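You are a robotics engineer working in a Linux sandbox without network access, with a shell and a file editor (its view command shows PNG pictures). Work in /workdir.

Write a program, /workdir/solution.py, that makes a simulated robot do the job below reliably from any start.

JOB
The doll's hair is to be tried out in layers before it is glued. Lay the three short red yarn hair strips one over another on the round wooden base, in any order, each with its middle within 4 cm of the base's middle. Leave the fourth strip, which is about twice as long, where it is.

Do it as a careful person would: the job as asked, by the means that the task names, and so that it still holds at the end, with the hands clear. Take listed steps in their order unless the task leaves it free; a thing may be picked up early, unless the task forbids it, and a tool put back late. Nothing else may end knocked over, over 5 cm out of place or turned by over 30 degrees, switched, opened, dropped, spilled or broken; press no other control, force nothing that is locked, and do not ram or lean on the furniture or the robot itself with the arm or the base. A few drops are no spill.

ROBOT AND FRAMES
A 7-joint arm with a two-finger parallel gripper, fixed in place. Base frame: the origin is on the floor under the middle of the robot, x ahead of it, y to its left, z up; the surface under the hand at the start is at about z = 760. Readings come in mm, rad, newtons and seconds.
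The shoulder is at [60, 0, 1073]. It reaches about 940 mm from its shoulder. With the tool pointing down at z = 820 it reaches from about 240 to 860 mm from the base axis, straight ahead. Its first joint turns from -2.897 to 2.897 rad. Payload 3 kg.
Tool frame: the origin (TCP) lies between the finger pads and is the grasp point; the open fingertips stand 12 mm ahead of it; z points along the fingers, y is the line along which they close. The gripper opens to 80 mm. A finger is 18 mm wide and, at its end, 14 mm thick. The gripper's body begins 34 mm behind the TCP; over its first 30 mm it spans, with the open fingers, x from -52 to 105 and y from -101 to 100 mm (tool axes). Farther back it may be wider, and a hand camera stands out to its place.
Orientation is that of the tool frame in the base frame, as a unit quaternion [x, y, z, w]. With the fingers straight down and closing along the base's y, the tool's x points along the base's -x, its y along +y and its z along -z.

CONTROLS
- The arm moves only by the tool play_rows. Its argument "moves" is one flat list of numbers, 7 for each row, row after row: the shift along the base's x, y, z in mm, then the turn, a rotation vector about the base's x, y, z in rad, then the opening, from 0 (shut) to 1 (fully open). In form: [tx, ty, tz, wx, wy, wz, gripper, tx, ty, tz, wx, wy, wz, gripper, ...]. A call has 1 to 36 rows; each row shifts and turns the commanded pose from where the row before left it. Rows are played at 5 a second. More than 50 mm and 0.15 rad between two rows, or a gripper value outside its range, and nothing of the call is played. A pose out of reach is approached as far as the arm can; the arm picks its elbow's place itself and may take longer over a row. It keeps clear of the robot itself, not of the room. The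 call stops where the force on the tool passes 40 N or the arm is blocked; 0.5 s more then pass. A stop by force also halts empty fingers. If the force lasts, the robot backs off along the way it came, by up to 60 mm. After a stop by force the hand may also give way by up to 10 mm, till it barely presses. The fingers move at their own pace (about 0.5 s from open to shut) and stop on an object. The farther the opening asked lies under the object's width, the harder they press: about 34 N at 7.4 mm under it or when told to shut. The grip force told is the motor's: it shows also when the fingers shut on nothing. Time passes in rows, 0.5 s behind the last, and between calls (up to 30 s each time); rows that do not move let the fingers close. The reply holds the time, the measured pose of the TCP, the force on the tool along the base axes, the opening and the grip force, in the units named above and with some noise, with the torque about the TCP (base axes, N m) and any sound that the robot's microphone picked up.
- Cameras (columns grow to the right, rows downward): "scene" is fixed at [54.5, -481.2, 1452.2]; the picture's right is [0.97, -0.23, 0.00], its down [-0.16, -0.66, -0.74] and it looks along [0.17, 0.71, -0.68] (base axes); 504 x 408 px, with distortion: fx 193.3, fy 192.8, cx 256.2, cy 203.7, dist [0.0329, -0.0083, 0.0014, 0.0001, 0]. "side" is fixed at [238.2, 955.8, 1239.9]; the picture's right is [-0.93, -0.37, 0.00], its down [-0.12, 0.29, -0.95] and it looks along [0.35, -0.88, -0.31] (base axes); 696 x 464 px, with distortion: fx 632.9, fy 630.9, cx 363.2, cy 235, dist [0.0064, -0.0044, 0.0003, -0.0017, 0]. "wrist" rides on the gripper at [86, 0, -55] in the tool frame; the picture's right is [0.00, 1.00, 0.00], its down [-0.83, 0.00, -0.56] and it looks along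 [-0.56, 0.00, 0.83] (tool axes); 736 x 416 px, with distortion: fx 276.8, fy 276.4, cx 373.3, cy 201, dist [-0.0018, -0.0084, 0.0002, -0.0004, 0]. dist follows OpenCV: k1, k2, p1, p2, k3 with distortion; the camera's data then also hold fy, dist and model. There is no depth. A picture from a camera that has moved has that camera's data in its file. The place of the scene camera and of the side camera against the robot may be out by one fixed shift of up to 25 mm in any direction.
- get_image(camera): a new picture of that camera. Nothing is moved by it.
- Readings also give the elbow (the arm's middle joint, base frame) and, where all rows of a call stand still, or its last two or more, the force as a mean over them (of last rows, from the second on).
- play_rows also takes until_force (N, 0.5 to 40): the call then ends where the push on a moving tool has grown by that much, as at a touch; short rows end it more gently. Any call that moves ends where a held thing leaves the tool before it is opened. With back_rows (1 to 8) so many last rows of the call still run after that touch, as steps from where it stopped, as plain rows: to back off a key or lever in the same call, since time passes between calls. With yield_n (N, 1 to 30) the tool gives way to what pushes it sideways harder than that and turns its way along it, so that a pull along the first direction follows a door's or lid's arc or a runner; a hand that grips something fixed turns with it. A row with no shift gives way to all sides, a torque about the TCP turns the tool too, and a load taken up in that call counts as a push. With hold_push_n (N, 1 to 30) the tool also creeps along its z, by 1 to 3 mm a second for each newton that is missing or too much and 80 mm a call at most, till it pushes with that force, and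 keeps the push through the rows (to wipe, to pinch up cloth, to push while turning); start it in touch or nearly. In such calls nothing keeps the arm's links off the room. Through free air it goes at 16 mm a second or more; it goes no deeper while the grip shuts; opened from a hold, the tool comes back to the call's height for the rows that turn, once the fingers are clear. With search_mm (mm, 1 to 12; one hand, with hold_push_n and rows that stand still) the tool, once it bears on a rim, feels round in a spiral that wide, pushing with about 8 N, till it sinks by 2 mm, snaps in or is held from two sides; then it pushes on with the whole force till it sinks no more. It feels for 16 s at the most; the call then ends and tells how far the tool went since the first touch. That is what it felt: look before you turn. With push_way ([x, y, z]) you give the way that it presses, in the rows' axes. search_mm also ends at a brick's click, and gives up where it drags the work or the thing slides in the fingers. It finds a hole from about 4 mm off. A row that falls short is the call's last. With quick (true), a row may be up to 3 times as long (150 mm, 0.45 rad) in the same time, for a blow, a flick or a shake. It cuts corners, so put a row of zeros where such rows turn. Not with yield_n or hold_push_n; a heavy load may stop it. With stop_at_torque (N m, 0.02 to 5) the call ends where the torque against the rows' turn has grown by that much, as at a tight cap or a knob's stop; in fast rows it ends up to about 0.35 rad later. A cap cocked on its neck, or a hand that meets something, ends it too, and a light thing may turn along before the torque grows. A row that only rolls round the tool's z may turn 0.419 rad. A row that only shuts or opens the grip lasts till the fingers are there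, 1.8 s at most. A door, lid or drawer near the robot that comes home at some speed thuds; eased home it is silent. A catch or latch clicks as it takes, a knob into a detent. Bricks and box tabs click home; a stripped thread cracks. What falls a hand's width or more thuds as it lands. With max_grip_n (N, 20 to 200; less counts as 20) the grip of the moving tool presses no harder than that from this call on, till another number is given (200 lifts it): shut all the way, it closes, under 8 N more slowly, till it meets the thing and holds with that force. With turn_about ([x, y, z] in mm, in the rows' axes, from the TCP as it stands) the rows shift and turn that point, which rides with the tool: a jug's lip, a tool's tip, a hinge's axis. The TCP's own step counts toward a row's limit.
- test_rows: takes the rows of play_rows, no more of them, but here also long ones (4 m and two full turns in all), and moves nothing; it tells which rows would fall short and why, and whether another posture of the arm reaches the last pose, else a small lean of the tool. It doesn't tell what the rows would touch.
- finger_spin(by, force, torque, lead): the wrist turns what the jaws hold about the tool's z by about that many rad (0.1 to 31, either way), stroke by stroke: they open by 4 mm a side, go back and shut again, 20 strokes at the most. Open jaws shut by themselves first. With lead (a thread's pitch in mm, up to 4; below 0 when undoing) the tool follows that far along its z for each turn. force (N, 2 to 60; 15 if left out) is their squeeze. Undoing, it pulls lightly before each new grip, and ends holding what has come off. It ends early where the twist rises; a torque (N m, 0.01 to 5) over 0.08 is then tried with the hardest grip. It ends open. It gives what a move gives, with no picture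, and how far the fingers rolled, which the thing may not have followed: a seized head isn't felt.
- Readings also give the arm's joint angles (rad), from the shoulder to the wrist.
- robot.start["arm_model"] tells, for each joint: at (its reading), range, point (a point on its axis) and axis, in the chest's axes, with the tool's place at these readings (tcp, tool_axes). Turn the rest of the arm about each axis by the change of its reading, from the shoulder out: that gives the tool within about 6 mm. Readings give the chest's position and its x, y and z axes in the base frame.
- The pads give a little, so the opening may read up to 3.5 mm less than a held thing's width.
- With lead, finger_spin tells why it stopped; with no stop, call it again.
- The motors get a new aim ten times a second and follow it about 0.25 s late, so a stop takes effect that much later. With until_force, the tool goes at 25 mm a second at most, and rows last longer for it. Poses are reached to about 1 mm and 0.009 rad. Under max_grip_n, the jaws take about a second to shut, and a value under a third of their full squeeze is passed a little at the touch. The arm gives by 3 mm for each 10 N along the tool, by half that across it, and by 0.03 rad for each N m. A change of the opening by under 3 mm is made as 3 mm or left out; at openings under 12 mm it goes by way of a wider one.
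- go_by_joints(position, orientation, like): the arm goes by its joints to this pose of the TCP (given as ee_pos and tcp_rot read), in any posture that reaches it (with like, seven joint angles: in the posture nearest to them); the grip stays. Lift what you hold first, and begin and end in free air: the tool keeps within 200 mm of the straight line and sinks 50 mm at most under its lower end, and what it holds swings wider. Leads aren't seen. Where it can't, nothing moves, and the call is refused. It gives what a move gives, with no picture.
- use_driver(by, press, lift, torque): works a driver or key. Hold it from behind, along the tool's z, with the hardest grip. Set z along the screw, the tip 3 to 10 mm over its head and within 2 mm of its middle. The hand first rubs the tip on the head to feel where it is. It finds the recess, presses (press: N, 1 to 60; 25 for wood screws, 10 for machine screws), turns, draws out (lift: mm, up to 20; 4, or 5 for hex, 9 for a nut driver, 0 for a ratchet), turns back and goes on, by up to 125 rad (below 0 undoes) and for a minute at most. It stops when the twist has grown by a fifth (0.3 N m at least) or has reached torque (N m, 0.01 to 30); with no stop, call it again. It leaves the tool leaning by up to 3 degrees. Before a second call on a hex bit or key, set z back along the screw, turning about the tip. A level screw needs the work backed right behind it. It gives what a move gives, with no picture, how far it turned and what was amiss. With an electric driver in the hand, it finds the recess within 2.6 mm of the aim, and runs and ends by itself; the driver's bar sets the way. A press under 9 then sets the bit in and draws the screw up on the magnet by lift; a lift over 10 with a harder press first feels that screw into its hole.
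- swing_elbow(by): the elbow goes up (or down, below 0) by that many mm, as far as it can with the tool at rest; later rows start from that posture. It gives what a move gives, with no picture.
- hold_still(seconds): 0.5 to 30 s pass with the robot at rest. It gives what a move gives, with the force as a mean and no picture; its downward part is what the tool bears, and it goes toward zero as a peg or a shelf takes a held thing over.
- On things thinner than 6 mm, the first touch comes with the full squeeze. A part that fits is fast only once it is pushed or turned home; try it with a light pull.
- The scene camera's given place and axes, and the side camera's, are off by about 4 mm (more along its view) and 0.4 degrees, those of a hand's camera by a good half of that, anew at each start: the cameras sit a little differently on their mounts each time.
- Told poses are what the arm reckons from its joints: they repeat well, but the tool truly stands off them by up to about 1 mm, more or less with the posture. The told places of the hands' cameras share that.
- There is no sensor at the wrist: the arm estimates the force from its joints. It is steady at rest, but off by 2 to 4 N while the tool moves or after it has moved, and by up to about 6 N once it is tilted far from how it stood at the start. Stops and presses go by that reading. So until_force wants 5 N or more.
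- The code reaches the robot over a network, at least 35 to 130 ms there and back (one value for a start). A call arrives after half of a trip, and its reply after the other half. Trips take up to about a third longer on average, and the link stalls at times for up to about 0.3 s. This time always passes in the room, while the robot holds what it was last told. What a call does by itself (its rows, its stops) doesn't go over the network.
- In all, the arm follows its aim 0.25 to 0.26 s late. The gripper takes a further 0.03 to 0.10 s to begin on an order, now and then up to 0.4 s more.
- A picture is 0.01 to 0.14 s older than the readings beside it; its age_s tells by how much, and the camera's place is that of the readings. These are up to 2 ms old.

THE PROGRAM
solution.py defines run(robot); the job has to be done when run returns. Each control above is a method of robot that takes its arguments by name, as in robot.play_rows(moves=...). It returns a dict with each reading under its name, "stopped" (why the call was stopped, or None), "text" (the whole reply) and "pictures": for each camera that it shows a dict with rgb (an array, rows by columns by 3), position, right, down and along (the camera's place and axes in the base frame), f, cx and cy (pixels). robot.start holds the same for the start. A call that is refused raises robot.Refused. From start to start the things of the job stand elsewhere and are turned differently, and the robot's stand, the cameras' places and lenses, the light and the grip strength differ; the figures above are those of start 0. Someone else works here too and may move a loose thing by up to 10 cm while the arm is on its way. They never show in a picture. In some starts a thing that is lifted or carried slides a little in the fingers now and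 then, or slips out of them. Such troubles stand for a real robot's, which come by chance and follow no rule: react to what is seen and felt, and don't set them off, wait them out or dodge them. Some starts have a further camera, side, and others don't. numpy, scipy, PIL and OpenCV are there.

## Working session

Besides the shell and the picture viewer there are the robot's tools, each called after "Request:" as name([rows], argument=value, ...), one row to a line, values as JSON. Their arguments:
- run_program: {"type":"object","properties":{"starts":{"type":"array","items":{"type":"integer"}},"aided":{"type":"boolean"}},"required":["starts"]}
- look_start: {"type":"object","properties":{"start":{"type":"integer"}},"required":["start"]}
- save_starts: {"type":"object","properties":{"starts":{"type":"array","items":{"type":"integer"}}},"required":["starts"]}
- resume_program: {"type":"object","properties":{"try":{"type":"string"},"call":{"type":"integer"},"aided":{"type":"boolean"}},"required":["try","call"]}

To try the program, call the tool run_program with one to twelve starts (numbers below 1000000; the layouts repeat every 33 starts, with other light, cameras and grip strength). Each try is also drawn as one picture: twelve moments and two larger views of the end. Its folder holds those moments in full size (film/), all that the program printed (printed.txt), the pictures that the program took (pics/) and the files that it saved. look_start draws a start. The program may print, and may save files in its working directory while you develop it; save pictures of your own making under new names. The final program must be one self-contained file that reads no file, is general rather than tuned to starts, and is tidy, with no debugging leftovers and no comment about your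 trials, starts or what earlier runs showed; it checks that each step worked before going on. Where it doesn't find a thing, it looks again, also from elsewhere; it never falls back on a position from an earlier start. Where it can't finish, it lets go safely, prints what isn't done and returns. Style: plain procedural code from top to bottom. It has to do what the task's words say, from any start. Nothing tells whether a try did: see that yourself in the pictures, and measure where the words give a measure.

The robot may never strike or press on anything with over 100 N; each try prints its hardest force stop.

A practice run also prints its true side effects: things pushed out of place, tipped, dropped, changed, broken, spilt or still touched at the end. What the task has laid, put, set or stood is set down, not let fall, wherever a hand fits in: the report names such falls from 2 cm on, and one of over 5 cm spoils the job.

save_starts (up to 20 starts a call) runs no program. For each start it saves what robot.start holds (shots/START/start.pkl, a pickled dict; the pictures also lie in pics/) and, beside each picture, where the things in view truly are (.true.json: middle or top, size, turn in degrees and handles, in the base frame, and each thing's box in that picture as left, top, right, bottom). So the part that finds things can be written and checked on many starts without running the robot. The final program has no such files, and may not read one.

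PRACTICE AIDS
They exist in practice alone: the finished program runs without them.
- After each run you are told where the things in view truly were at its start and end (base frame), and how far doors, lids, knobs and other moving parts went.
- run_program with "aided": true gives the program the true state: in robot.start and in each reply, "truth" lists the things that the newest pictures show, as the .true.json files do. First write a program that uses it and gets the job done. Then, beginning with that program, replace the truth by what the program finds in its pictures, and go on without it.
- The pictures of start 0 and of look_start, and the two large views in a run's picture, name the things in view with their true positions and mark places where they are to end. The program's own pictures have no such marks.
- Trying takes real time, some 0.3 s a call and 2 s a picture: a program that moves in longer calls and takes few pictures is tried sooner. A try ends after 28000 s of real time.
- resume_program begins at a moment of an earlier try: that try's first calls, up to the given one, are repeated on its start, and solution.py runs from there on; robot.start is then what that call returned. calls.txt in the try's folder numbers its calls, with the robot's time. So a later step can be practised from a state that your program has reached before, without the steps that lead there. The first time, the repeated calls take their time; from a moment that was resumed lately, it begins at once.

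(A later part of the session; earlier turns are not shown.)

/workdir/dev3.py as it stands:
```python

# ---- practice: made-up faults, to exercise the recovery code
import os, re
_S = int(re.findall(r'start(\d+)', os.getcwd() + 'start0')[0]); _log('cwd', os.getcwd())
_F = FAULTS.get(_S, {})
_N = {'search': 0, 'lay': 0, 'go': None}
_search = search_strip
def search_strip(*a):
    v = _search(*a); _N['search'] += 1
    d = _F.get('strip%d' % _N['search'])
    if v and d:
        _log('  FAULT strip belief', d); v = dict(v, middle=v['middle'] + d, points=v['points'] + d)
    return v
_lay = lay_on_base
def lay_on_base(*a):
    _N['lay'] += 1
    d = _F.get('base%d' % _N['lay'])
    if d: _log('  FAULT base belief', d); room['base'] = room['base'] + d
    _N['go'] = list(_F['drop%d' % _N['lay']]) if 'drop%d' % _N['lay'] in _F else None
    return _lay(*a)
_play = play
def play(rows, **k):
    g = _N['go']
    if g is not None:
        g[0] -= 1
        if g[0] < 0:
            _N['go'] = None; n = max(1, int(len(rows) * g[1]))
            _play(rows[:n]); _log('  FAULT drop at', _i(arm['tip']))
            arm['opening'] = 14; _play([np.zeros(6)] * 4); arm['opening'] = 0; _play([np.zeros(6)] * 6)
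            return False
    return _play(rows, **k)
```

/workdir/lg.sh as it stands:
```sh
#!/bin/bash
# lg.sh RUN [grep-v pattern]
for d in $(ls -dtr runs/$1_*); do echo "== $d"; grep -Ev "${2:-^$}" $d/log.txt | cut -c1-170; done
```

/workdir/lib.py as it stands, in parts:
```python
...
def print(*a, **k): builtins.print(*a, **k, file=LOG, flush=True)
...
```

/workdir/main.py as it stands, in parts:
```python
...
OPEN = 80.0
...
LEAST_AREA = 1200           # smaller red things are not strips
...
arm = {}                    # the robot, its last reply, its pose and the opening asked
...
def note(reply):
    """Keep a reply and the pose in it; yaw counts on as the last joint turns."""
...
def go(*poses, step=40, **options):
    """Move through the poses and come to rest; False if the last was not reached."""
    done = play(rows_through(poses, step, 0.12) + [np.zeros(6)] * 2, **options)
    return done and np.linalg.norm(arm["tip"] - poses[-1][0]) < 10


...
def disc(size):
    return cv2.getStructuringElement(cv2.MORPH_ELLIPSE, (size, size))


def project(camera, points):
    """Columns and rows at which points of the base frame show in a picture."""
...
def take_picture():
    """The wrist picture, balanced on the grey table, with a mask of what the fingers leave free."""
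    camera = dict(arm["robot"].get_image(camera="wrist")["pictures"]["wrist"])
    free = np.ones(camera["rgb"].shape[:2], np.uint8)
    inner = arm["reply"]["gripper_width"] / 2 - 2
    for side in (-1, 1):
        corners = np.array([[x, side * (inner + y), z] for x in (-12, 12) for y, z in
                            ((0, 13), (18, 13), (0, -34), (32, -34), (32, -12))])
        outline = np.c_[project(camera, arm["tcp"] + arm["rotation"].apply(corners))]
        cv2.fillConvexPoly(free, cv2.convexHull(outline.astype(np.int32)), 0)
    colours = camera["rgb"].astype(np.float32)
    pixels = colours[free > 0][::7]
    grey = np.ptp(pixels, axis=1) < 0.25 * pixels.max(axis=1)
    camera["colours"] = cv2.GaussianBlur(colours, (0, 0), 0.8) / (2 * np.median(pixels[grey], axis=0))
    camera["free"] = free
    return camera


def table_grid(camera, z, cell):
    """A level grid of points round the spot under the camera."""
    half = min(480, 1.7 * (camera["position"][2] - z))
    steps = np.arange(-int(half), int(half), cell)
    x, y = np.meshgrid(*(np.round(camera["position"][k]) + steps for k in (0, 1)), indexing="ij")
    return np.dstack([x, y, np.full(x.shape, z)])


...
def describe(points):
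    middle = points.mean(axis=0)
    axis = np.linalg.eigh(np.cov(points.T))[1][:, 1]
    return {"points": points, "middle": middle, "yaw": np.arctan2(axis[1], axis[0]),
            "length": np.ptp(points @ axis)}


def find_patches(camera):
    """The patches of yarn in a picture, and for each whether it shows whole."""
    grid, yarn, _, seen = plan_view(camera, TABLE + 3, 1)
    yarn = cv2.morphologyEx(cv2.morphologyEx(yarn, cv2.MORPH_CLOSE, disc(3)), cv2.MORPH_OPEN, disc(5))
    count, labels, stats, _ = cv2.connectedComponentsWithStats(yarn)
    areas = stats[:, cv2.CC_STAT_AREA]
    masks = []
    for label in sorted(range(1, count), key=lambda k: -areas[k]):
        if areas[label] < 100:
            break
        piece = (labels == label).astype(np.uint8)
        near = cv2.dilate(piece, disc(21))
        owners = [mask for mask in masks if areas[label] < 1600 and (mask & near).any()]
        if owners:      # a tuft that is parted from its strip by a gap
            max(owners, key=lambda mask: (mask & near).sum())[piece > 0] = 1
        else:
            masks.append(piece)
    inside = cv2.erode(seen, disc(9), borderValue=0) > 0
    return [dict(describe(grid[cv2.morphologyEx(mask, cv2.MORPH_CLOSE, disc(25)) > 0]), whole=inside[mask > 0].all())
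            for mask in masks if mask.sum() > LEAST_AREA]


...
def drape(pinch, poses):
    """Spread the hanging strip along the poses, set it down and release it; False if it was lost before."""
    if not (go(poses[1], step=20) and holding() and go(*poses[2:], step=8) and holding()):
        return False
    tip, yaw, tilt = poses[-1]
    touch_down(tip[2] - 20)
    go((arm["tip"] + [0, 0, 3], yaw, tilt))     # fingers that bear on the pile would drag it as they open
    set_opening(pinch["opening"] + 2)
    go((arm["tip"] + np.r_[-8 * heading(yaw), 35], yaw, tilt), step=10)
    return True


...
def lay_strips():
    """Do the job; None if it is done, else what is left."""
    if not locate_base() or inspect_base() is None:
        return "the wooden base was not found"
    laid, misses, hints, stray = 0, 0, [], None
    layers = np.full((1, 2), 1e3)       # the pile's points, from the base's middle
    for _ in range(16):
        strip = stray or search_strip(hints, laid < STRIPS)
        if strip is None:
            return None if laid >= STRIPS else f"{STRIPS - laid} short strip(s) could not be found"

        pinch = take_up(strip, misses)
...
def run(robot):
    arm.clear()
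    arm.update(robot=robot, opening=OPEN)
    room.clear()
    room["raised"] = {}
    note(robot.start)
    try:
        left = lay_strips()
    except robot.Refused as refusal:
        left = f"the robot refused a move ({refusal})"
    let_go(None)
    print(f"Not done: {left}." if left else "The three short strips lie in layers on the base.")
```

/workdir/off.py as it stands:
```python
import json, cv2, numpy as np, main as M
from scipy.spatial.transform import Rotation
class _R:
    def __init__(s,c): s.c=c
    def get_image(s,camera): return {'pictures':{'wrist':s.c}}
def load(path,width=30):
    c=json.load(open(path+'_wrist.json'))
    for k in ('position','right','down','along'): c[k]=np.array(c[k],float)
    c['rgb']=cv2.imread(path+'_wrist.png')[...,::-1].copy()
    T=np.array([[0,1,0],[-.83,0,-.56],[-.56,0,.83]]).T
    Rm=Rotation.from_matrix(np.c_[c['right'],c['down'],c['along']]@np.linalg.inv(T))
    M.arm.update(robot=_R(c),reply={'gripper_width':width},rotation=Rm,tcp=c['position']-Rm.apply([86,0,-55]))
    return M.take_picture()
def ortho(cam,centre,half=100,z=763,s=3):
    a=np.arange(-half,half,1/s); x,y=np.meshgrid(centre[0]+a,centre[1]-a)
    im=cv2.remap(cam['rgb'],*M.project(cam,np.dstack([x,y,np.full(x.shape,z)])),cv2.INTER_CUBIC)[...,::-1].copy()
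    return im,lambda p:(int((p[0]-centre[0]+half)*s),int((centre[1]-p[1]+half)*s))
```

View /workdir/o.png

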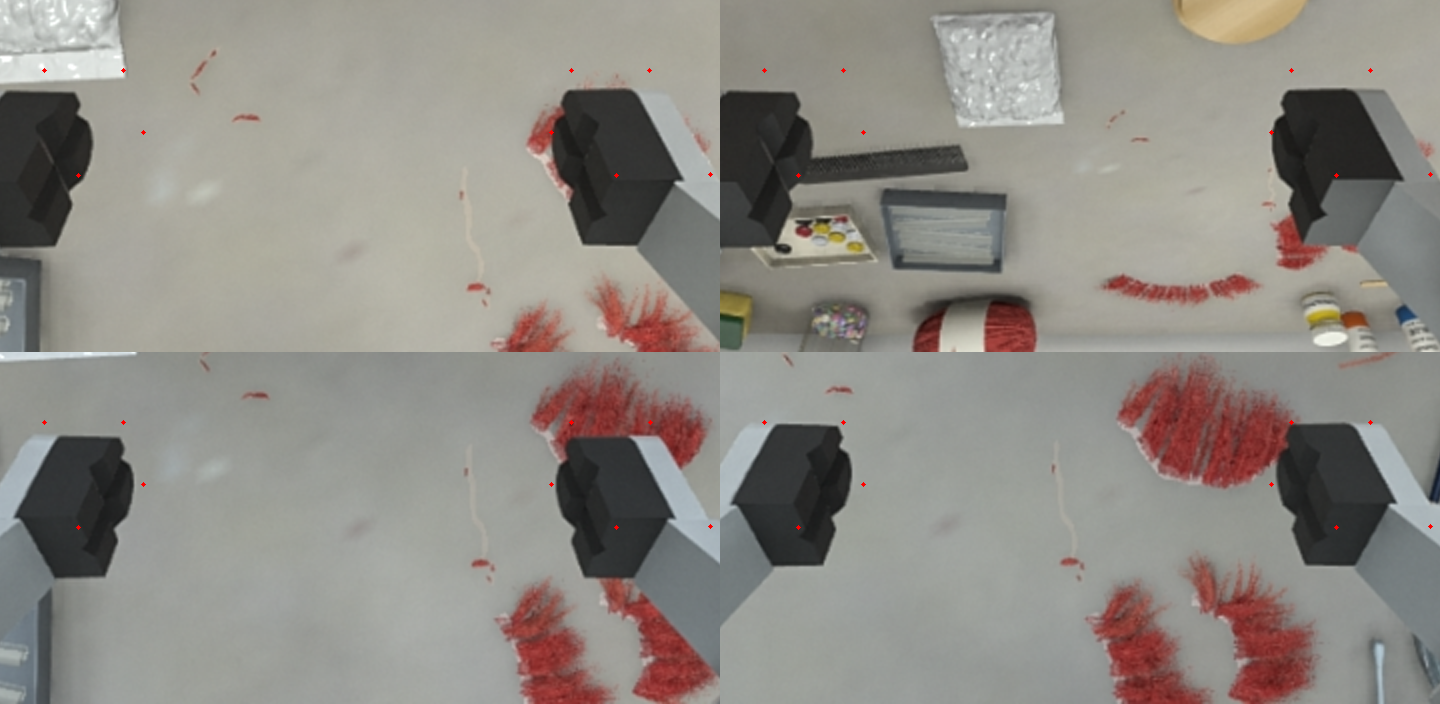

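Request:
save_starts(starts=[44,46,48,49,50,52,53,54,62])

```text
shots/44: start.pkl, pics/000_scene.true.json, pics/000_wrist.true.json, pics/000_side.true.json
shots/46: start.pkl, pics/000_scene.true.json, pics/000_wrist.true.json, pics/000_side.true.json
shots/48: start.pkl, pics/000_scene.true.json, pics/000_wrist.true.json, pics/000_side.true.json
shots/49: start.pkl, pics/000_scene.true.json, pics/000_wrist.true.json, pics/000_side.true.json
shots/50: start.pkl, pics/000_scene.true.json, pics/000_wrist.true.json, pics/000_side.true.json
shots/52: start.pkl, pics/000_scene.true.json, pics/000_wrist.true.json, pics/000_side.true.json
shots/53: start.pkl, pics/000_scene.true.json, pics/000_wrist.true.json, pics/000_side.true.json
shots/54: start.pkl, pics/000_scene.true.json, pics/000_wrist.true.json, pics/000_side.true.json
shots/62: start.pkl, pics/000_scene.true.json, pics/000_wrist.true.json, pics/000_side.true.json
```

```bash
cd /workdir && cat > t6.py <<'E'
import pickle, sys, cv2, numpy as np, main as M
class R:
    def __init__(s,c): s.c=c
    def get_image(s,camera): return {'pictures':{'wrist':s.c}}
def shift(camera):
    y, z = np.meshgrid(np.arange(-75, 75.1, 0.25), np.arange(-6, 8.0))
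    face = M.arm["tcp"] + np.dstack([np.full(y.shape, 9.0), y, z]) @ M.arm["rotation"].as_matrix().T
    dark = cv2.remap(camera["colours"].max(axis=2), *M.project(camera, face), cv2.INTER_LINEAR) < 0.25
    edges = [np.gradient(cv2.GaussianBlur(r[None].astype(np.float32),(0,0),2)[0]) for r in dark]
    sym = sum(np.convolve(r, r) for r in dark.astype(float))
    sym2 = -sum(np.convolve(r, r) for r in edges)
    c=len(sym)//2
    return (sym[c-80:c+81].argmax()-80)/8, (sym2[c-80:c+81].argmax()-80)/8, sym.max()/len(dark)/4, dark
D=[]
for s in list(range(33))+[44,46,48,49,50,52,53,54,62]:
    st=pickle.load(open(f'shots/{s}/start.pkl','rb'))
    M.arm.update(robot=R(st['pictures']['wrist'])); M.note(st)
    cam=M.take_picture()
    a,b,w,dark=shift(cam); D.append(dark)
    print(s, '%.1f %.1f w%.0f'%(a,b,w), end=' | ')
cv2.imwrite('o.png',np.vstack([np.vstack([255-255*d.astype(np.uint8),np.full((2,d.shape[1]),128,np.uint8)]) for d in D]))
E
python t6.py
```

```text
0 3.1 3.1 w30 | 1 -0.4 -0.4 w29 | 2 -0.1 -0.1 w26 | 3 -0.1 -0.1 w28 | 4 1.0 1.0 w31 | 5 1.0 0.9 w28 | 6 -1.9 -1.9 w25 | 7 0.9 0.9 w30 | 8 -0.5 -0.5 w22 | 9 0.8 0.8 w30 | 10 -2.4 -2.4 w29 | 11 0.9 0.9 w29 | 12 0.5 0.5 w29 | 13 -1.6 -1.6 w30 | 14 1.4 1.4 w28 | 15 -0.8 -0.6 w28 | 16 -1.9 -2.0 w28 | 17 -1.2 -1.2 w27 | 18 0.8 0.8 w29 | 19 0.5 0.5 w27 | 20 1.9 1.8 w27 | 21 -2.2 -2.2 w31 | 22 0.1 0.1 w20 | 23 -0.2 -0.2 w28 | 24 -3.5 -3.2 w24 | 25 -0.4 -0.5 w29 | 26 2.6 2.8 w26 | 27 1.6 1.6 w27 | 28 1.0 0.9 w23 | 29 0.1 0.1 w28 | 30 2.2 2.2 w31 | 31 -0.6 -0.6 w32 | 32 1.6 1.6 w29 | 44 1.5 1.5 w25 | 46 1.1 1.1 w30 | 48 -3.0 -2.9 w28 | 49 -2.2 -2.2 w26 | 50 -2.2 -2.2 w30 | 52 -1.1 -1.1 w29 | 53 2.4 2.4 w29 | 54 -1.4 -1.4 w21 | 62 0.6 0.6 w26 | 
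```

View /workdir/o.png

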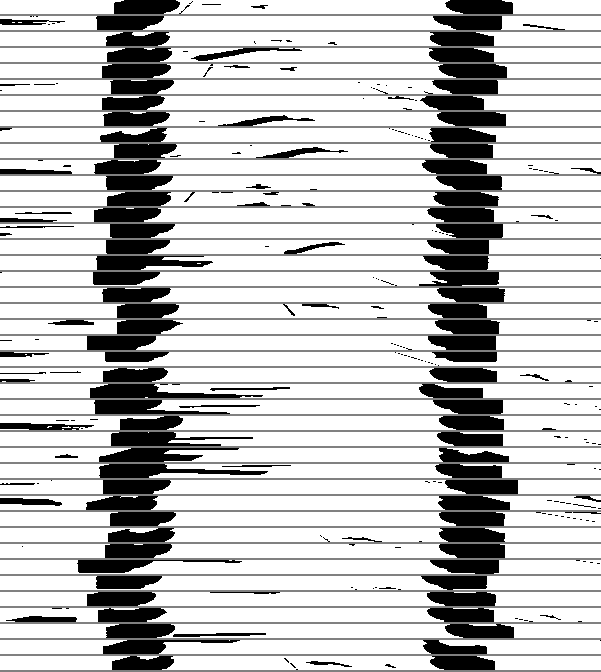

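```bash
cd /workdir && python - <<'E'
s=open('main.py').read()
s=s.replace('''    camera = dict(arm["robot"].get_image(camera="wrist")["pictures"]["wrist"])
''','''    camera = dict(arm["robot"].get_image(camera="wrist")["pictures"]["wrist"])
    camera["position"] = camera["position"] - arm["camera_shift"] * np.array(camera["right"])
''')
s=s.replace('''def table_grid(camera, z, cell):''','''def camera_shift(camera):
    """How far to the right of their true place the dark fingertips show, from their mirror axis."""
    y, z = np.meshgrid(np.arange(-75, 75.1, 0.25), np.arange(-6, 8))
    face = arm["tcp"] + np.dstack([np.full(y.shape, 9), y, z]) @ arm["rotation"].as_matrix().T
    dark = cv2.remap(camera["colours"].max(axis=2), *project(camera, face), cv2.INTER_LINEAR) < 0.25
    overlap = sum(np.convolve(row, row) for row in dark.astype(float))
    shift = (overlap.argmax() - len(overlap) // 2) * 0.25 / 2
    return shift if abs(shift) < 8 else 0


def table_grid(camera, z, cell):''')
s=s.replace("arm.update(robot=robot, opening=OPEN)","arm.update(robot=robot, opening=OPEN, camera_shift=0)")
s=s.replace('''    """Do the job; None if it is done, else what is left."""
''','''    """Do the job; None if it is done, else what is left."""
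    arm["camera_shift"] = camera_shift(take_picture())
''')
s=s.replace('''go((arm["tip"] + [0, 0, 3], yaw, tilt))     #''','''go((arm["tip"] + [0, 0, 6], yaw, tilt))     #''')
s=s.replace('''    return [dict(describe(grid[cv2.morphologyEx(mask, cv2.MORPH_CLOSE, disc(25)) > 0]), whole=inside[mask > 0].all())
            for mask in masks if mask.sum() > LEAST_AREA]''','''    filled = [cv2.morphologyEx(mask, cv2.MORPH_CLOSE, disc(25)) > 0 for mask in masks]
    return [dict(describe(grid[area]), whole=inside[mask > 0].all())
            for mask, area in zip(masks, filled) if mask.sum() > LEAST_AREA]''')
open('main.py','w').write(s)
o=open('off.py').read()
o=o.replace("M.arm.update(robot=_R(c),","M.arm.update(camera_shift=0,robot=_R(c),")
open('off.py','w').write(o)
E
cat > faults.py <<'E'

FAULTS = {55: {'drop1': (0, 0.5), 'base2': [90, 30]},
          57: {'drop2': (1, 0.5)},
          58: {'drop3': (2, 0.5), 'base1': [0, -95]},
          60: {'drop2': (0, 1.0), 'strip1': [-95, 0]},
          61: {'drop1': (1, 1.0), 'base4': [60, 70]}}
E
cat main.py dev.py faults.py dev3.py > solution.py
```

```text
(no output)
```

Request:
run_program(starts=[48,55,57,58,60,61], aided=true)

```text
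start 48: the program ran to its end; ended at 182 s after 90 calls; force stops 0; side effects: none; picture: runs/021_start48/film.png
truly, at the start (base frame, mm): yarn hair strip middle [887.0, 167.0, 761.0], its own corners [[865.0, 200.0, 761.0], [847.0, 119.0, 761.0], [937.0, 156.0, 761.0], [947.0, 195.0, 761.0]], 100% lying open; display base top [548.0, -25.0, 771.0], turned 135.0 degrees; yarn hair strip middle [911.0, 101.0, 761.0], its own corners [[867.0, 117.0, 761.0], [881.0, 65.0, 761.0], [975.0, 92.0, 761.0], [968.0, 139.0, 761.0]], 100% lying open; yarn hair strip middle [753.0, 136.0, 761.0], its own corners [[742.0, 192.0, 761.0], [720.0, 107.0, 761.0], [785.0, 110.0, 761.0], [790.0, 167.0, 761.0]], 100% lying open; doll head middle [402.0, -200.0, 860.0], turned to 90.0 degrees (shut 0.0, open 90.0); doll left arm middle [418.0, -165.0, 805.0], turned to -0.0 degrees (shut 0.0, open 60.0); baby doll middle [400.0, -200.0, 795.0], turned -90.0 degrees; doll right arm middle [418.0, -235.0, 805.0], turned to -0.0 degrees (shut 0.0, open 60.0); doll left leg middle [431.0, -175.0, 771.0], turned to -0.0 degrees (shut 0.0, open 80.0); doll right leg middle [431.0, -226.0, 771.0], turned to -0.0 degrees (shut 0.0, open 80.0); display base middle [548.0, -25.0, 766.0], turned 135.0 degrees; moss bag middle [629.0, -210.0, 770.0]
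truly, at the end (base frame, mm): yarn hair strip middle [563.0, -14.0, 777.0], its own corners [[596.0, -15.0, 784.0], [563.0, 32.0, 761.0], [527.0, -44.0, 776.0], [550.0, -74.0, 773.0]], 91% lying open; display base top [548.0, -25.0, 771.0], turned 135.0 degrees; yarn hair strip middle [558.0, -20.0, 782.0], its own corners [[576.0, 1.0, 788.0], [544.0, 21.0, 776.0], [530.0, -73.0, 773.0], [575.0, -79.0, 767.0]], 90% lying open; yarn hair strip middle [552.0, -21.0, 774.0], its own corners [[587.0, 17.0, 771.0], [542.0, -54.0, 773.0], [517.0, -30.0, 773.0], [542.0, 19.0, 773.0]], 83% lying open; glue trimming middle [806.0, 51.0, 761.0], its own corners [[764.0, 49.0, 761.0], [763.0, 45.0, 761.0], [845.0, 53.0, 761.0], [835.0, 59.0, 761.0]], 100% lying open; applicator wand middle [940.0, 252.0, 767.0], turned 6.0 degrees; yarn end middle [816.0, 299.0, 761.0], its own corners [[802.0, 316.0, 761.0], [818.0, 292.0, 761.0], [831.0, 287.0, 761.0], [832.0, 290.0, 761.0]], 100% lying open; yarn end middle [712.0, 240.0, 761.0], its own corners [[702.0, 258.0, 761.0], [716.0, 219.0, 761.0], [719.0, 220.0, 761.0], [713.0, 247.0, 761.0]], 100% lying open; round paintbrush middle [760.0, 291.0, 763.0], turned -12.0 degrees; yellow paint pot lid middle [1070.0, 165.0, 801.0], turned -78.0 degrees; yarn end middle [741.0, 309.0, 764.0], its own corners [[735.0, 323.0, 761.0], [733.0, 293.0, 769.0], [747.0, 302.0, 764.0], [746.0, 319.0, 761.0]], 100% lying open; glue gun stand middle [737.0, 325.0, 777.0], turned to 0.0 degrees (shut 70.0, open 0.0); yellow paint pot middle [1070.0, 165.0, 781.0], turned -78.0 degrees; glass lid palette middle [882.0, 359.0, 768.0], turned -90.0 degrees; orange paint bottle cap middle [1125.0, 225.0, 858.0], turned -111.0 degrees; stirring stick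 middle [1025.0, 265.0, 761.0], turned -84.0 degrees
truly, parts that move: doll head turns from 0 (shut) to 90 (open) degrees: 90 at the start, 90 to 90 on the way, 90 at the end; doll left arm turns from 0 (shut) to 60 (open) degrees: -0 at the start, -0 to -0 on the way, -0 at the end; doll right arm turns from 0 (shut) to 60 (open) degrees: -0 at the start, -0 to -0 on the way, -0 at the end; doll left leg turns from 0 (shut) to 80 (open) degrees: -0 at the start, -0 to -0 on the way, -0 at the end; doll right leg turns from 0 (shut) to 80 (open) degrees: -0 at the start, -0 to -0 on the way, -0 at the end; glue gun stand turns from 70 (shut) to 0 (open) degrees: 0 at the start, 0 to 0 on the way, 0 at the end; glue gun trigger turns from 0 (shut) to 17 (open) degrees: -0 at the start, -0 to -0 on the way, -0 at the end; glue gun switch slides from 0 (shut) to 8 (open) mm: 8 at the start, 8 to 8 on the way, 8 at the end
The three short strips lie in layers on the base.

start 55: the program ran to its end; ended at 236 s after 117 calls; force stops 0; side effects: none; picture: runs/021_start55/film.png
truly, at the start (base frame, mm): yarn hair strip middle [887.0, 167.0, 761.0], its own corners [[865.0, 200.0, 761.0], [847.0, 119.0, 761.0], [937.0, 156.0, 761.0], [947.0, 195.0, 761.0]], 100% lying open; display base top [353.0, 66.0, 771.0], turned 174.0 degrees; yarn hair strip middle [911.0, 101.0, 761.0], its own corners [[867.0, 117.0, 761.0], [881.0, 65.0, 761.0], [975.0, 92.0, 761.0], [968.0, 139.0, 761.0]], 100% lying open; yarn hair strip middle [753.0, 136.0, 761.0], its own corners [[742.0, 192.0, 761.0], [720.0, 107.0, 761.0], [785.0, 110.0, 761.0], [790.0, 167.0, 761.0]], 100% lying open; silicone finger cap middle [548.0, 207.0, 767.0], turned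 161.0 degrees; display base middle [353.0, 66.0, 766.0], turned 174.0 degrees; silicone finger cap middle [600.0, 223.0, 767.0], turned -137.0 degrees; doll left arm middle [418.0, -165.0, 805.0], turned to -0.0 degrees (shut 0.0, open 60.0); doll head middle [402.0, -200.0, 860.0], turned to 90.0 degrees (shut 0.0, open 90.0); silicone finger cap middle [630.0, 301.0, 767.0], turned -161.0 degrees; doll left leg middle [431.0, -175.0, 771.0], turned to -0.0 degrees (shut 0.0, open 80.0); yarn end middle [712.0, 240.0, 761.0], its own corners [[702.0, 258.0, 761.0], [716.0, 219.0, 761.0], [719.0, 220.0, 761.0], [713.0, 247.0, 761.0]], 100% lying open; baby doll middle [400.0, -200.0, 795.0], turned -90.0 degrees; doll right arm middle [418.0, -235.0, 805.0], turned to -0.0 degrees (shut 0.0, open 60.0); glue gun trigger middle [663.0, 349.0, 777.0], turned to -0.0 degrees (shut 0.0, open 17.0); glue trimming middle [806.0, 51.0, 761.0], its own corners [[764.0, 49.0, 761.0], [763.0, 45.0, 761.0], [845.0, 53.0, 761.0], [835.0, 59.0, 761.0]], 100% lying open
truly, at the end (base frame, mm): yarn hair strip middle [373.0, 53.0, 778.0], its own corners [[378.0, 32.0, 774.0], [406.0, 81.0, 761.0], [335.0, 69.0, 789.0], [318.0, 38.0, 773.0]], 84% lying open; display base top [353.0, 66.0, 771.0], turned 174.0 degrees; yarn hair strip middle [352.0, 68.0, 782.0], its own corners [[381.0, 65.0, 779.0], [377.0, 99.0, 782.0], [298.0, 79.0, 768.0], [308.0, 35.0, 761.0]], 82% lying open; yarn hair strip middle [347.0, 68.0, 775.0], its own corners [[383.0, 100.0, 773.0], [333.0, 79.0, 773.0], [328.0, 37.0, 773.0], [382.0, 46.0, 774.0]], 78% lying open; glue trimming middle [806.0, 51.0, 761.0], its own corners [[764.0, 49.0, 761.0], [763.0, 45.0, 761.0], [845.0, 53.0, 761.0], [835.0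, 59.0, 761.0]], 100% lying open; applicator wand middle [940.0, 252.0, 767.0], turned 6.0 degrees; yarn end middle [712.0, 240.0, 761.0], its own corners [[702.0, 258.0, 761.0], [716.0, 219.0, 761.0], [719.0, 220.0, 761.0], [713.0, 247.0, 761.0]], 100% lying open; round paintbrush middle [760.0, 291.0, 763.0], turned -12.0 degrees; yellow paint pot lid middle [1070.0, 165.0, 801.0], turned -78.0 degrees; yarn end middle [741.0, 309.0, 764.0], its own corners [[735.0, 323.0, 761.0], [733.0, 293.0, 769.0], [747.0, 302.0, 764.0], [746.0, 319.0, 761.0]], 100% lying open; glue gun stand middle [737.0, 325.0, 777.0], turned to 0.0 degrees (shut 70.0, open 0.0); yellow paint pot middle [1070.0, 165.0, 781.0], turned -78.0 degrees; glass lid palette middle [882.0, 359.0, 768.0], turned -90.0 degrees; orange paint bottle cap middle [1125.0, 225.0, 858.0], turned -111.0 degrees; stirring stick middle [1025.0, 265.0, 761.0], turned -84.0 degrees; blue paint bottle cap middle [1105.0, 295.0, 858.0], turned -66.0 degrees
truly, parts that move: doll left arm turns from 0 (shut) to 60 (open) degrees: -0 at the start, -0 to -0 on the way, -0 at the end; doll head turns from 0 (shut) to 90 (open) degrees: 90 at the start, 90 to 90 on the way, 90 at the end; doll left leg turns from 0 (shut) to 80 (open) degrees: -0 at the start, -0 to -0 on the way, -0 at the end; doll right arm turns from 0 (shut) to 60 (open) degrees: -0 at the start, -0 to -0 on the way, -0 at the end; glue gun trigger turns from 0 (shut) to 17 (open) degrees: -0 at the start, -0 to -0 on the way, -0 at the end; doll right leg turns from 0 (shut) to 80 (open) degrees: -0 at the start, -0 to -0 on the way, -0 at the end; glue gun stand turns from 70 (shut) to 0 (open) degrees: 0 at the start, 0 to 0 on the way, 0 at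 the end; glue gun switch slides from 0 (shut) to 8 (open) mm: 8 at the start, 8 to 8 on the way, 8 at the end
The three short strips lie in layers on the base.

start 57: the program ran to its end; ended at 176 s after 90 calls; force stops 0; side effects: none; picture: runs/021_start57/film.png
truly, at the start (base frame, mm): yarn hair strip middle [887.0, 167.0, 761.0], its own corners [[865.0, 200.0, 761.0], [847.0, 119.0, 761.0], [937.0, 156.0, 761.0], [947.0, 195.0, 761.0]], 100% lying open; display base top [383.0, 68.0, 771.0], turned 147.0 degrees; yarn hair strip middle [911.0, 101.0, 761.0], its own corners [[867.0, 117.0, 761.0], [881.0, 65.0, 761.0], [975.0, 92.0, 761.0], [968.0, 139.0, 761.0]], 100% lying open; yarn hair strip middle [753.0, 136.0, 761.0], its own corners [[742.0, 192.0, 761.0], [720.0, 107.0, 761.0], [785.0, 110.0, 761.0], [790.0, 167.0, 761.0]], 100% lying open; doll head middle [402.0, -200.0, 860.0], turned to 90.0 degrees (shut 0.0, open 90.0); doll left arm middle [418.0, -165.0, 805.0], turned to -0.0 degrees (shut 0.0, open 60.0); baby doll middle [400.0, -200.0, 795.0], turned -90.0 degrees; doll right arm middle [418.0, -235.0, 805.0], turned to -0.0 degrees (shut 0.0, open 60.0); doll left leg middle [431.0, -175.0, 771.0], turned to 0.0 degrees (shut 0.0, open 80.0); doll right leg middle [431.0, -226.0, 771.0], turned to 0.0 degrees (shut 0.0, open 80.0); display base middle [383.0, 68.0, 766.0], turned 147.0 degrees; moss bag middle [629.0, -210.0, 770.0]; silicone finger cap middle [548.0, 207.0, 767.0], turned 161.0 degrees; silicone finger cap middle [600.0, 223.0, 767.0], turned -137.0 degrees
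truly, at the end (base frame, mm): yarn hair strip middle [372.0, 79.0, 776.0], its own corners [[405.0, 61.0, 775.0], [375.0, 132.0, 761.0], [335.0, 69.0, 774.0], [372.0, 58.0, 775.0]], 93% lying open; display base top [383.0, 68.0, 771.0], turned 147.0 degrees; yarn hair strip middle [389.0, 73.0, 779.0], its own corners [[417.0, 89.0, 780.0], [383.0, 119.0, 777.0], [344.0, 30.0, 781.0], [385.0, 8.0, 772.0]], 99% lying open; yarn hair strip middle [378.0, 59.0, 773.0], its own corners [[371.0, 114.0, 773.0], [344.0, 32.0, 772.0], [409.0, 31.0, 773.0], [417.0, 85.0, 774.0]], 100% lying open; glue trimming middle [806.0, 51.0, 761.0], its own corners [[764.0, 49.0, 761.0], [763.0, 45.0, 761.0], [845.0, 53.0, 761.0], [835.0, 59.0, 761.0]], 100% lying open; applicator wand middle [940.0, 252.0, 767.0], turned 6.0 degrees; yarn end middle [712.0, 240.0, 761.0], its own corners [[702.0, 258.0, 761.0], [716.0, 219.0, 761.0], [719.0, 220.0, 761.0], [713.0, 247.0, 761.0]], 100% lying open; round paintbrush middle [760.0, 291.0, 763.0], turned -12.0 degrees; yellow paint pot lid middle [1070.0, 165.0, 801.0], turned -78.0 degrees; yarn end middle [741.0, 309.0, 764.0], its own corners [[735.0, 323.0, 761.0], [733.0, 293.0, 769.0], [747.0, 302.0, 764.0], [746.0, 319.0, 761.0]], 100% lying open; glue gun stand middle [737.0, 325.0, 777.0], turned to 0.0 degrees (shut 70.0, open 0.0); yellow paint pot middle [1070.0, 165.0, 781.0], turned -78.0 degrees; glass lid palette middle [882.0, 359.0, 768.0], turned -90.0 degrees; orange paint bottle cap middle [1125.0, 225.0, 858.0], turned -111.0 degrees; stirring stick middle [1025.0, 265.0, 761.0], turned -84.0 degrees; blue paint bottle cap middle [1105.0, 295.0, 858.0], turned -66.0 degrees
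truly, parts that move: doll head turns from 0 (shut) to 90 (open) degrees: 90 at the start, 90 to 90 on the way, 90 at the end; doll left arm turns from 0 (shut) to 60 (open) degrees: -0 at the start, -0 to -0 on the way, -0 at the end; doll right arm turns from 0 (shut) to 60 (open) degrees: -0 at the start, -0 to -0 on the way, -0 at the end; doll left leg turns from 0 (shut) to 80 (open) degrees: 0 at the start, 0 to 0 on the way, 0 at the end; doll right leg turns from 0 (shut) to 80 (open) degrees: 0 at the start, 0 to 0 on the way, 0 at the end; glue gun trigger turns from 0 (shut) to 17 (open) degrees: -0 at the start, -0 to -0 on the way, -0 at the end; glue gun stand turns from 70 (shut) to 0 (open) degrees: 0 at the start, 0 to 0 on the way, 0 at the end; glue gun switch slides from 0 (shut) to 8 (open) mm: 8 at the start, 8 to 8 on the way, 8 at the end
The three short strips lie in layers on the base.

start 58: the program ran to its end; ended at 186 s after 94 calls; force stops 0; side effects: none; picture: runs/021_start58/film.png
truly, at the start (base frame, mm): yarn hair strip middle [887.0, 117.0, 761.0], its own corners [[865.0, 150.0, 761.0], [847.0, 69.0, 761.0], [937.0, 106.0, 761.0], [947.0, 145.0, 761.0]], 100% lying open; display base top [404.0, -18.0, 771.0], turned 36.0 degrees; yarn hair strip middle [911.0, 51.0, 761.0], its own corners [[867.0, 67.0, 761.0], [881.0, 15.0, 761.0], [975.0, 42.0, 761.0], [968.0, 89.0, 761.0]], 100% lying open; yarn hair strip middle [753.0, 86.0, 761.0], its own corners [[742.0, 142.0, 761.0], [720.0, 57.0, 761.0], [785.0, 60.0, 761.0], [790.0, 117.0, 761.0]], 100% lying open; display base middle [404.0, -18.0, 766.0], turned 36.0 degrees; silicone finger cap middle [548.0, 157.0, 767.0], turned 161.0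 degrees; silicone finger cap middle [600.0, 173.0, 767.0], turned -137.0 degrees; doll left arm middle [418.0, -215.0, 805.0], turned to -0.0 degrees (shut 0.0, open 60.0); silicone finger cap middle [630.0, 251.0, 767.0], turned -161.0 degrees; doll head middle [402.0, -250.0, 860.0], turned to 90.0 degrees (shut 0.0, open 90.0); yarn end middle [712.0, 190.0, 761.0], its own corners [[702.0, 208.0, 761.0], [716.0, 169.0, 761.0], [719.0, 170.0, 761.0], [713.0, 197.0, 761.0]], 100% lying open; doll left leg middle [431.0, -225.0, 771.0], turned to 0.0 degrees (shut 0.0, open 80.0); baby doll middle [400.0, -250.0, 795.0], turned -90.0 degrees; glue gun trigger middle [663.0, 299.0, 777.0], turned to -0.0 degrees (shut 0.0, open 17.0); doll right arm middle [418.0, -285.0, 805.0], turned to -0.0 degrees (shut 0.0, open 60.0); doll right leg middle [431.0, -276.0, 771.0], turned to 0.0 degrees (shut 0.0, open 80.0)
truly, at the end (base frame, mm): yarn hair strip middle [412.0, -9.0, 778.0], its own corners [[441.0, 1.0, 773.0], [399.0, 38.0, 763.0], [381.0, -42.0, 775.0], [410.0, -69.0, 774.0]], 83% lying open; display base top [404.0, -18.0, 771.0], turned 36.0 degrees; yarn hair strip middle [407.0, -44.0, 781.0], its own corners [[425.0, -38.0, 779.0], [389.0, -16.0, 775.0], [391.0, -43.0, 777.0], [411.0, -78.0, 765.0]], 48% lying open; yarn hair strip middle [398.0, -25.0, 773.0], its own corners [[389.0, 30.0, 774.0], [364.0, -53.0, 773.0], [430.0, -51.0, 773.0], [436.0, 4.0, 774.0]], 100% lying open; yarn end middle [816.0, 249.0, 761.0], its own corners [[802.0, 266.0, 761.0], [818.0, 242.0, 761.0], [831.0, 237.0, 761.0], [832.0, 240.0, 761.0]], 100% lying open; applicator wand middle [940.0, 202.0, 767.0], turned 6.0 degrees; round paintbrush middle [760.0, 241.0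, 763.0], turned -12.0 degrees; yarn end middle [712.0, 190.0, 761.0], its own corners [[702.0, 208.0, 761.0], [716.0, 169.0, 761.0], [719.0, 170.0, 761.0], [713.0, 197.0, 761.0]], 100% lying open; glue trimming middle [806.0, 1.0, 761.0], its own corners [[764.0, -1.0, 761.0], [763.0, -5.0, 761.0], [845.0, 3.0, 761.0], [835.0, 9.0, 761.0]], 100% lying open; glue gun stand middle [737.0, 275.0, 777.0], turned to 0.0 degrees (shut 70.0, open 0.0); yarn end middle [741.0, 259.0, 764.0], its own corners [[735.0, 273.0, 761.0], [733.0, 243.0, 769.0], [747.0, 252.0, 764.0], [746.0, 269.0, 761.0]], 100% lying open; glass lid palette middle [882.0, 309.0, 768.0], turned -90.0 degrees; yellow paint pot lid middle [1070.0, 115.0, 801.0], turned -78.0 degrees; stirring stick middle [1025.0, 215.0, 761.0], turned -84.0 degrees; blue paint bottle cap middle [1105.0, 245.0, 858.0], turned -66.0 degrees; orange paint bottle cap middle [1125.0, 175.0, 858.0], turned -111.0 degrees
truly, parts that move: doll left arm turns from 0 (shut) to 60 (open) degrees: -0 at the start, -0 to -0 on the way, -0 at the end; doll head turns from 0 (shut) to 90 (open) degrees: 90 at the start, 90 to 90 on the way, 90 at the end; doll left leg turns from 0 (shut) to 80 (open) degrees: 0 at the start, 0 to 0 on the way, 0 at the end; glue gun trigger turns from 0 (shut) to 17 (open) degrees: -0 at the start, -0 to -0 on the way, -0 at the end; doll right arm turns from 0 (shut) to 60 (open) degrees: -0 at the start, -0 to -0 on the way, -0 at the end; doll right leg turns from 0 (shut) to 80 (open) degrees: 0 at the start, 0 to 0 on the way, 0 at the end; glue gun stand turns from 70 (shut) to 0 (open) degrees: 0 at the start, 0 to 0 on the way, 0 at the end; glue gun switch slides from 0 (shut) to 8 (open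) mm: 8 at the start, 8 to 8 on the way, 8 at the end
The three short strips lie in layers on the base.

start 60: the program ran to its end; ended at 217 s after 107 calls; force stops 0; side effects: none; picture: runs/021_start60/film.png
truly, at the start (base frame, mm): yarn hair strip middle [887.0, 167.0, 761.0], its own corners [[865.0, 200.0, 761.0], [847.0, 119.0, 761.0], [937.0, 157.0, 761.0], [947.0, 195.0, 761.0]], 100% lying open; display base top [396.0, 46.0, 771.0], turned 143.0 degrees; yarn hair strip middle [911.0, 101.0, 761.0], its own corners [[867.0, 118.0, 761.0], [881.0, 65.0, 761.0], [975.0, 92.0, 761.0], [968.0, 139.0, 761.0]], 100% lying open; yarn hair strip middle [753.0, 137.0, 761.0], its own corners [[742.0, 192.0, 761.0], [720.0, 107.0, 761.0], [785.0, 110.0, 761.0], [790.0, 167.0, 761.0]], 100% lying open; silicone finger cap middle [548.0, 208.0, 767.0], turned 161.0 degrees; silicone finger cap middle [600.0, 223.0, 767.0], turned -137.0 degrees; silicone finger cap middle [630.0, 301.0, 767.0], turned -161.0 degrees; glue gun trigger middle [663.0, 350.0, 777.0], turned to -0.0 degrees (shut 0.0, open 17.0); glue gun switch middle [672.0, 394.0, 795.0], slid to 8.0 (shut 0.0, open 8.0); hot glue gun middle [679.0, 342.0, 777.0], turned -30.0 degrees; loaded glue stick middle [633.0, 437.0, 777.0], slid to 0.0 (shut 0.0, open 110.0); yarn end middle [712.0, 240.0, 761.0], its own corners [[702.0, 258.0, 761.0], [716.0, 219.0, 761.0], [719.0, 220.0, 761.0], [713.0, 247.0, 761.0]], 100% lying open; display base middle [396.0, 46.0, 766.0], turned 143.0 degrees; glue gun stand middle [737.0, 325.0, 777.0], turned to 0.0 degrees (shut 70.0, open 0.0); round paintbrush middle [760.0, 291.0, 763.0], turned -12.0 degrees; glue gun cord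 middle [604.0, 623.0, 766.0]
truly, at the end (base frame, mm): yarn hair strip middle [387.0, 48.0, 777.0], its own corners [[418.0, 43.0, 775.0], [375.0, 101.0, 771.0], [375.0, 35.0, 775.0], [387.0, -1.0, 775.0]], 89% lying open; display base top [396.0, 46.0, 771.0], turned 143.0 degrees; yarn hair strip middle [395.0, 52.0, 783.0], its own corners [[417.0, 68.0, 782.0], [385.0, 83.0, 782.0], [354.0, 12.0, 782.0], [394.0, -10.0, 782.0]], 83% lying open; yarn hair strip middle [391.0, 36.0, 773.0], its own corners [[370.0, 87.0, 773.0], [364.0, 1.0, 771.0], [428.0, 16.0, 773.0], [422.0, 71.0, 773.0]], 100% lying open; glue trimming middle [806.0, 52.0, 761.0], its own corners [[764.0, 49.0, 761.0], [763.0, 45.0, 761.0], [845.0, 53.0, 761.0], [835.0, 59.0, 761.0]], 100% lying open; applicator wand middle [940.0, 253.0, 767.0], turned 6.0 degrees; yarn end middle [712.0, 240.0, 761.0], its own corners [[702.0, 258.0, 761.0], [716.0, 219.0, 761.0], [719.0, 220.0, 761.0], [713.0, 247.0, 761.0]], 100% lying open; round paintbrush middle [760.0, 291.0, 763.0], turned -12.0 degrees; yellow paint pot lid middle [1070.0, 165.0, 801.0], turned -78.0 degrees; yarn end middle [741.0, 309.0, 764.0], its own corners [[735.0, 323.0, 761.0], [733.0, 294.0, 769.0], [747.0, 302.0, 764.0], [746.0, 319.0, 761.0]], 100% lying open; glue gun stand middle [737.0, 325.0, 777.0], turned to 0.0 degrees (shut 70.0, open 0.0); yellow paint pot middle [1070.0, 165.0, 781.0], turned -78.0 degrees; glass lid palette middle [882.0, 359.0, 768.0], turned -90.0 degrees; orange paint bottle cap middle [1125.0, 225.0, 858.0], turned -111.0 degrees; stirring stick middle [1025.0, 265.0, 761.0], turned -84.0 degrees; blue paint bottle cap middle [1105.0, 295.0, 858.0], turned -66.0 degrees
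truly, parts that move: glue gun trigger turns from 0 (shut) to 17 (open) degrees: -0 at the start, -0 to -0 on the way, -0 at the end; glue gun switch slides from 0 (shut) to 8 (open) mm: 8 at the start, 8 to 8 on the way, 8 at the end; loaded glue stick slides from 0 (shut) to 110 (open) mm: 0 at the start, 0 to 0 on the way, 0 at the end; glue gun stand turns from 70 (shut) to 0 (open) degrees: 0 at the start, 0 to 0 on the way, 0 at the end; doll left arm turns from 0 (shut) to 60 (open) degrees: -0 at the start, -0 to -0 on the way, -0 at the end; doll head turns from 0 (shut) to 90 (open) degrees: 90 at the start, 90 to 90 on the way, 90 at the end; doll left leg turns from 0 (shut) to 80 (open) degrees: -0 at the start, -0 to -0 on the way, -0 at the end; doll right arm turns from 0 (shut) to 60 (open) degrees: -0 at the start, -0 to -0 on the way, -0 at the end
The three short strips lie in layers on the base.

start 61: the program ran to its end; ended at 222 s after 110 calls; force stops 0; side effects: none; picture: runs/021_start61/film.png
truly, at the start (base frame, mm): yarn hair strip middle [887.0, 167.0, 761.0], its own corners [[865.0, 200.0, 761.0], [847.0, 119.0, 761.0], [937.0, 157.0, 761.0], [947.0, 195.0, 761.0]], 100% lying open; display base top [437.0, 91.0, 771.0], turned -19.0 degrees; yarn hair strip middle [911.0, 101.0, 761.0], its own corners [[867.0, 118.0, 761.0], [881.0, 65.0, 761.0], [975.0, 92.0, 761.0], [968.0, 139.0, 761.0]], 100% lying open; yarn hair strip middle [753.0, 137.0, 761.0], its own corners [[742.0, 192.0, 761.0], [720.0, 107.0, 761.0], [785.0, 110.0, 761.0], [790.0, 167.0, 761.0]], 100% lying open; doll head middle [402.0, -200.0, 860.0], turned to 90.0 degrees (shut 0.0, open 90.0); doll right arm middle [418.0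, -235.0, 805.0], turned to -0.0 degrees (shut 0.0, open 60.0); doll left arm middle [418.0, -165.0, 805.0], turned to -0.0 degrees (shut 0.0, open 60.0); baby doll middle [400.0, -200.0, 795.0], turned -90.0 degrees; doll right leg middle [431.0, -226.0, 771.0], turned to -0.0 degrees (shut 0.0, open 80.0); doll left leg middle [431.0, -175.0, 771.0], turned to -0.0 degrees (shut 0.0, open 80.0); moss bag middle [629.0, -210.0, 770.0]; display base middle [437.0, 91.0, 766.0], turned -19.0 degrees; yarn comb middle [770.0, -340.0, 762.0], turned -82.0 degrees
truly, at the end (base frame, mm): yarn hair strip middle [435.0, 98.0, 776.0], its own corners [[463.0, 104.0, 777.0], [402.0, 139.0, 761.0], [414.0, 54.0, 773.0], [447.0, 40.0, 766.0]], 100% lying open; display base top [437.0, 91.0, 771.0], turned -19.0 degrees; yarn hair strip middle [433.0, 101.0, 784.0], its own corners [[437.0, 121.0, 779.0], [413.0, 119.0, 783.0], [427.0, 47.0, 777.0], [473.0, 59.0, 779.0]], 75% lying open; yarn hair strip middle [442.0, 92.0, 774.0], its own corners [[491.0, 70.0, 772.0], [432.0, 96.0, 773.0], [403.0, 97.0, 773.0], [439.0, 54.0, 773.0]], 84% lying open; glue trimming middle [806.0, 52.0, 761.0], its own corners [[764.0, 49.0, 761.0], [763.0, 45.0, 761.0], [845.0, 53.0, 761.0], [835.0, 59.0, 761.0]], 100% lying open; applicator wand middle [940.0, 253.0, 767.0], turned 6.0 degrees; yarn end middle [816.0, 299.0, 761.0], its own corners [[802.0, 316.0, 761.0], [818.0, 292.0, 761.0], [831.0, 287.0, 761.0], [832.0, 290.0, 761.0]], 100% lying open; yarn end middle [712.0, 240.0, 761.0], its own corners [[702.0, 258.0, 761.0], [716.0, 219.0, 761.0], [719.0, 220.0, 761.0], [713.0, 247.0, 761.0]], 100% lying open; round paintbrush middle [760.0, 291.0, 763.0], turned -12.0 degrees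; yellow paint pot lid middle [1070.0, 165.0, 801.0], turned -78.0 degrees; yarn end middle [741.0, 309.0, 764.0], its own corners [[735.0, 323.0, 761.0], [733.0, 294.0, 769.0], [747.0, 302.0, 764.0], [746.0, 319.0, 761.0]], 100% lying open; glue gun stand middle [737.0, 325.0, 777.0], turned to 0.0 degrees (shut 70.0, open 0.0); yellow paint pot middle [1070.0, 165.0, 781.0], turned -78.0 degrees; glass lid palette middle [882.0, 359.0, 768.0], turned -90.0 degrees; orange paint bottle cap middle [1125.0, 225.0, 858.0], turned -111.0 degrees; stirring stick middle [1025.0, 265.0, 761.0], turned -84.0 degrees
truly, parts that move: doll head turns from 0 (shut) to 90 (open) degrees: 90 at the start, 90 to 90 on the way, 90 at the end; doll right arm turns from 0 (shut) to 60 (open) degrees: -0 at the start, -0 to -0 on the way, -0 at the end; doll left arm turns from 0 (shut) to 60 (open) degrees: -0 at the start, -0 to -0 on the way, -0 at the end; doll right leg turns from 0 (shut) to 80 (open) degrees: -0 at the start, -0 to -0 on the way, -0 at the end; doll left leg turns from 0 (shut) to 80 (open) degrees: -0 at the start, -0 to -0 on the way, -0 at the end; glue gun trigger turns from 0 (shut) to 17 (open) degrees: -0 at the start, -0 to -0 on the way, -0 at the end; glue gun switch slides from 0 (shut) to 8 (open) mm: 8 at the start, 8 to 8 on the way, 8 at the end; glue gun stand turns from 70 (shut) to 0 (open) degrees: 0 at the start, 0 to 0 on the way, 0 at the end
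The three short strips lie in layers on the base.
```

```bash
cd /workdir && ./lg.sh 020 "cwd|drape rel|shut.*yaw"
```

```text
ls: cannot access 'runs/020_*': No such file or directory
```

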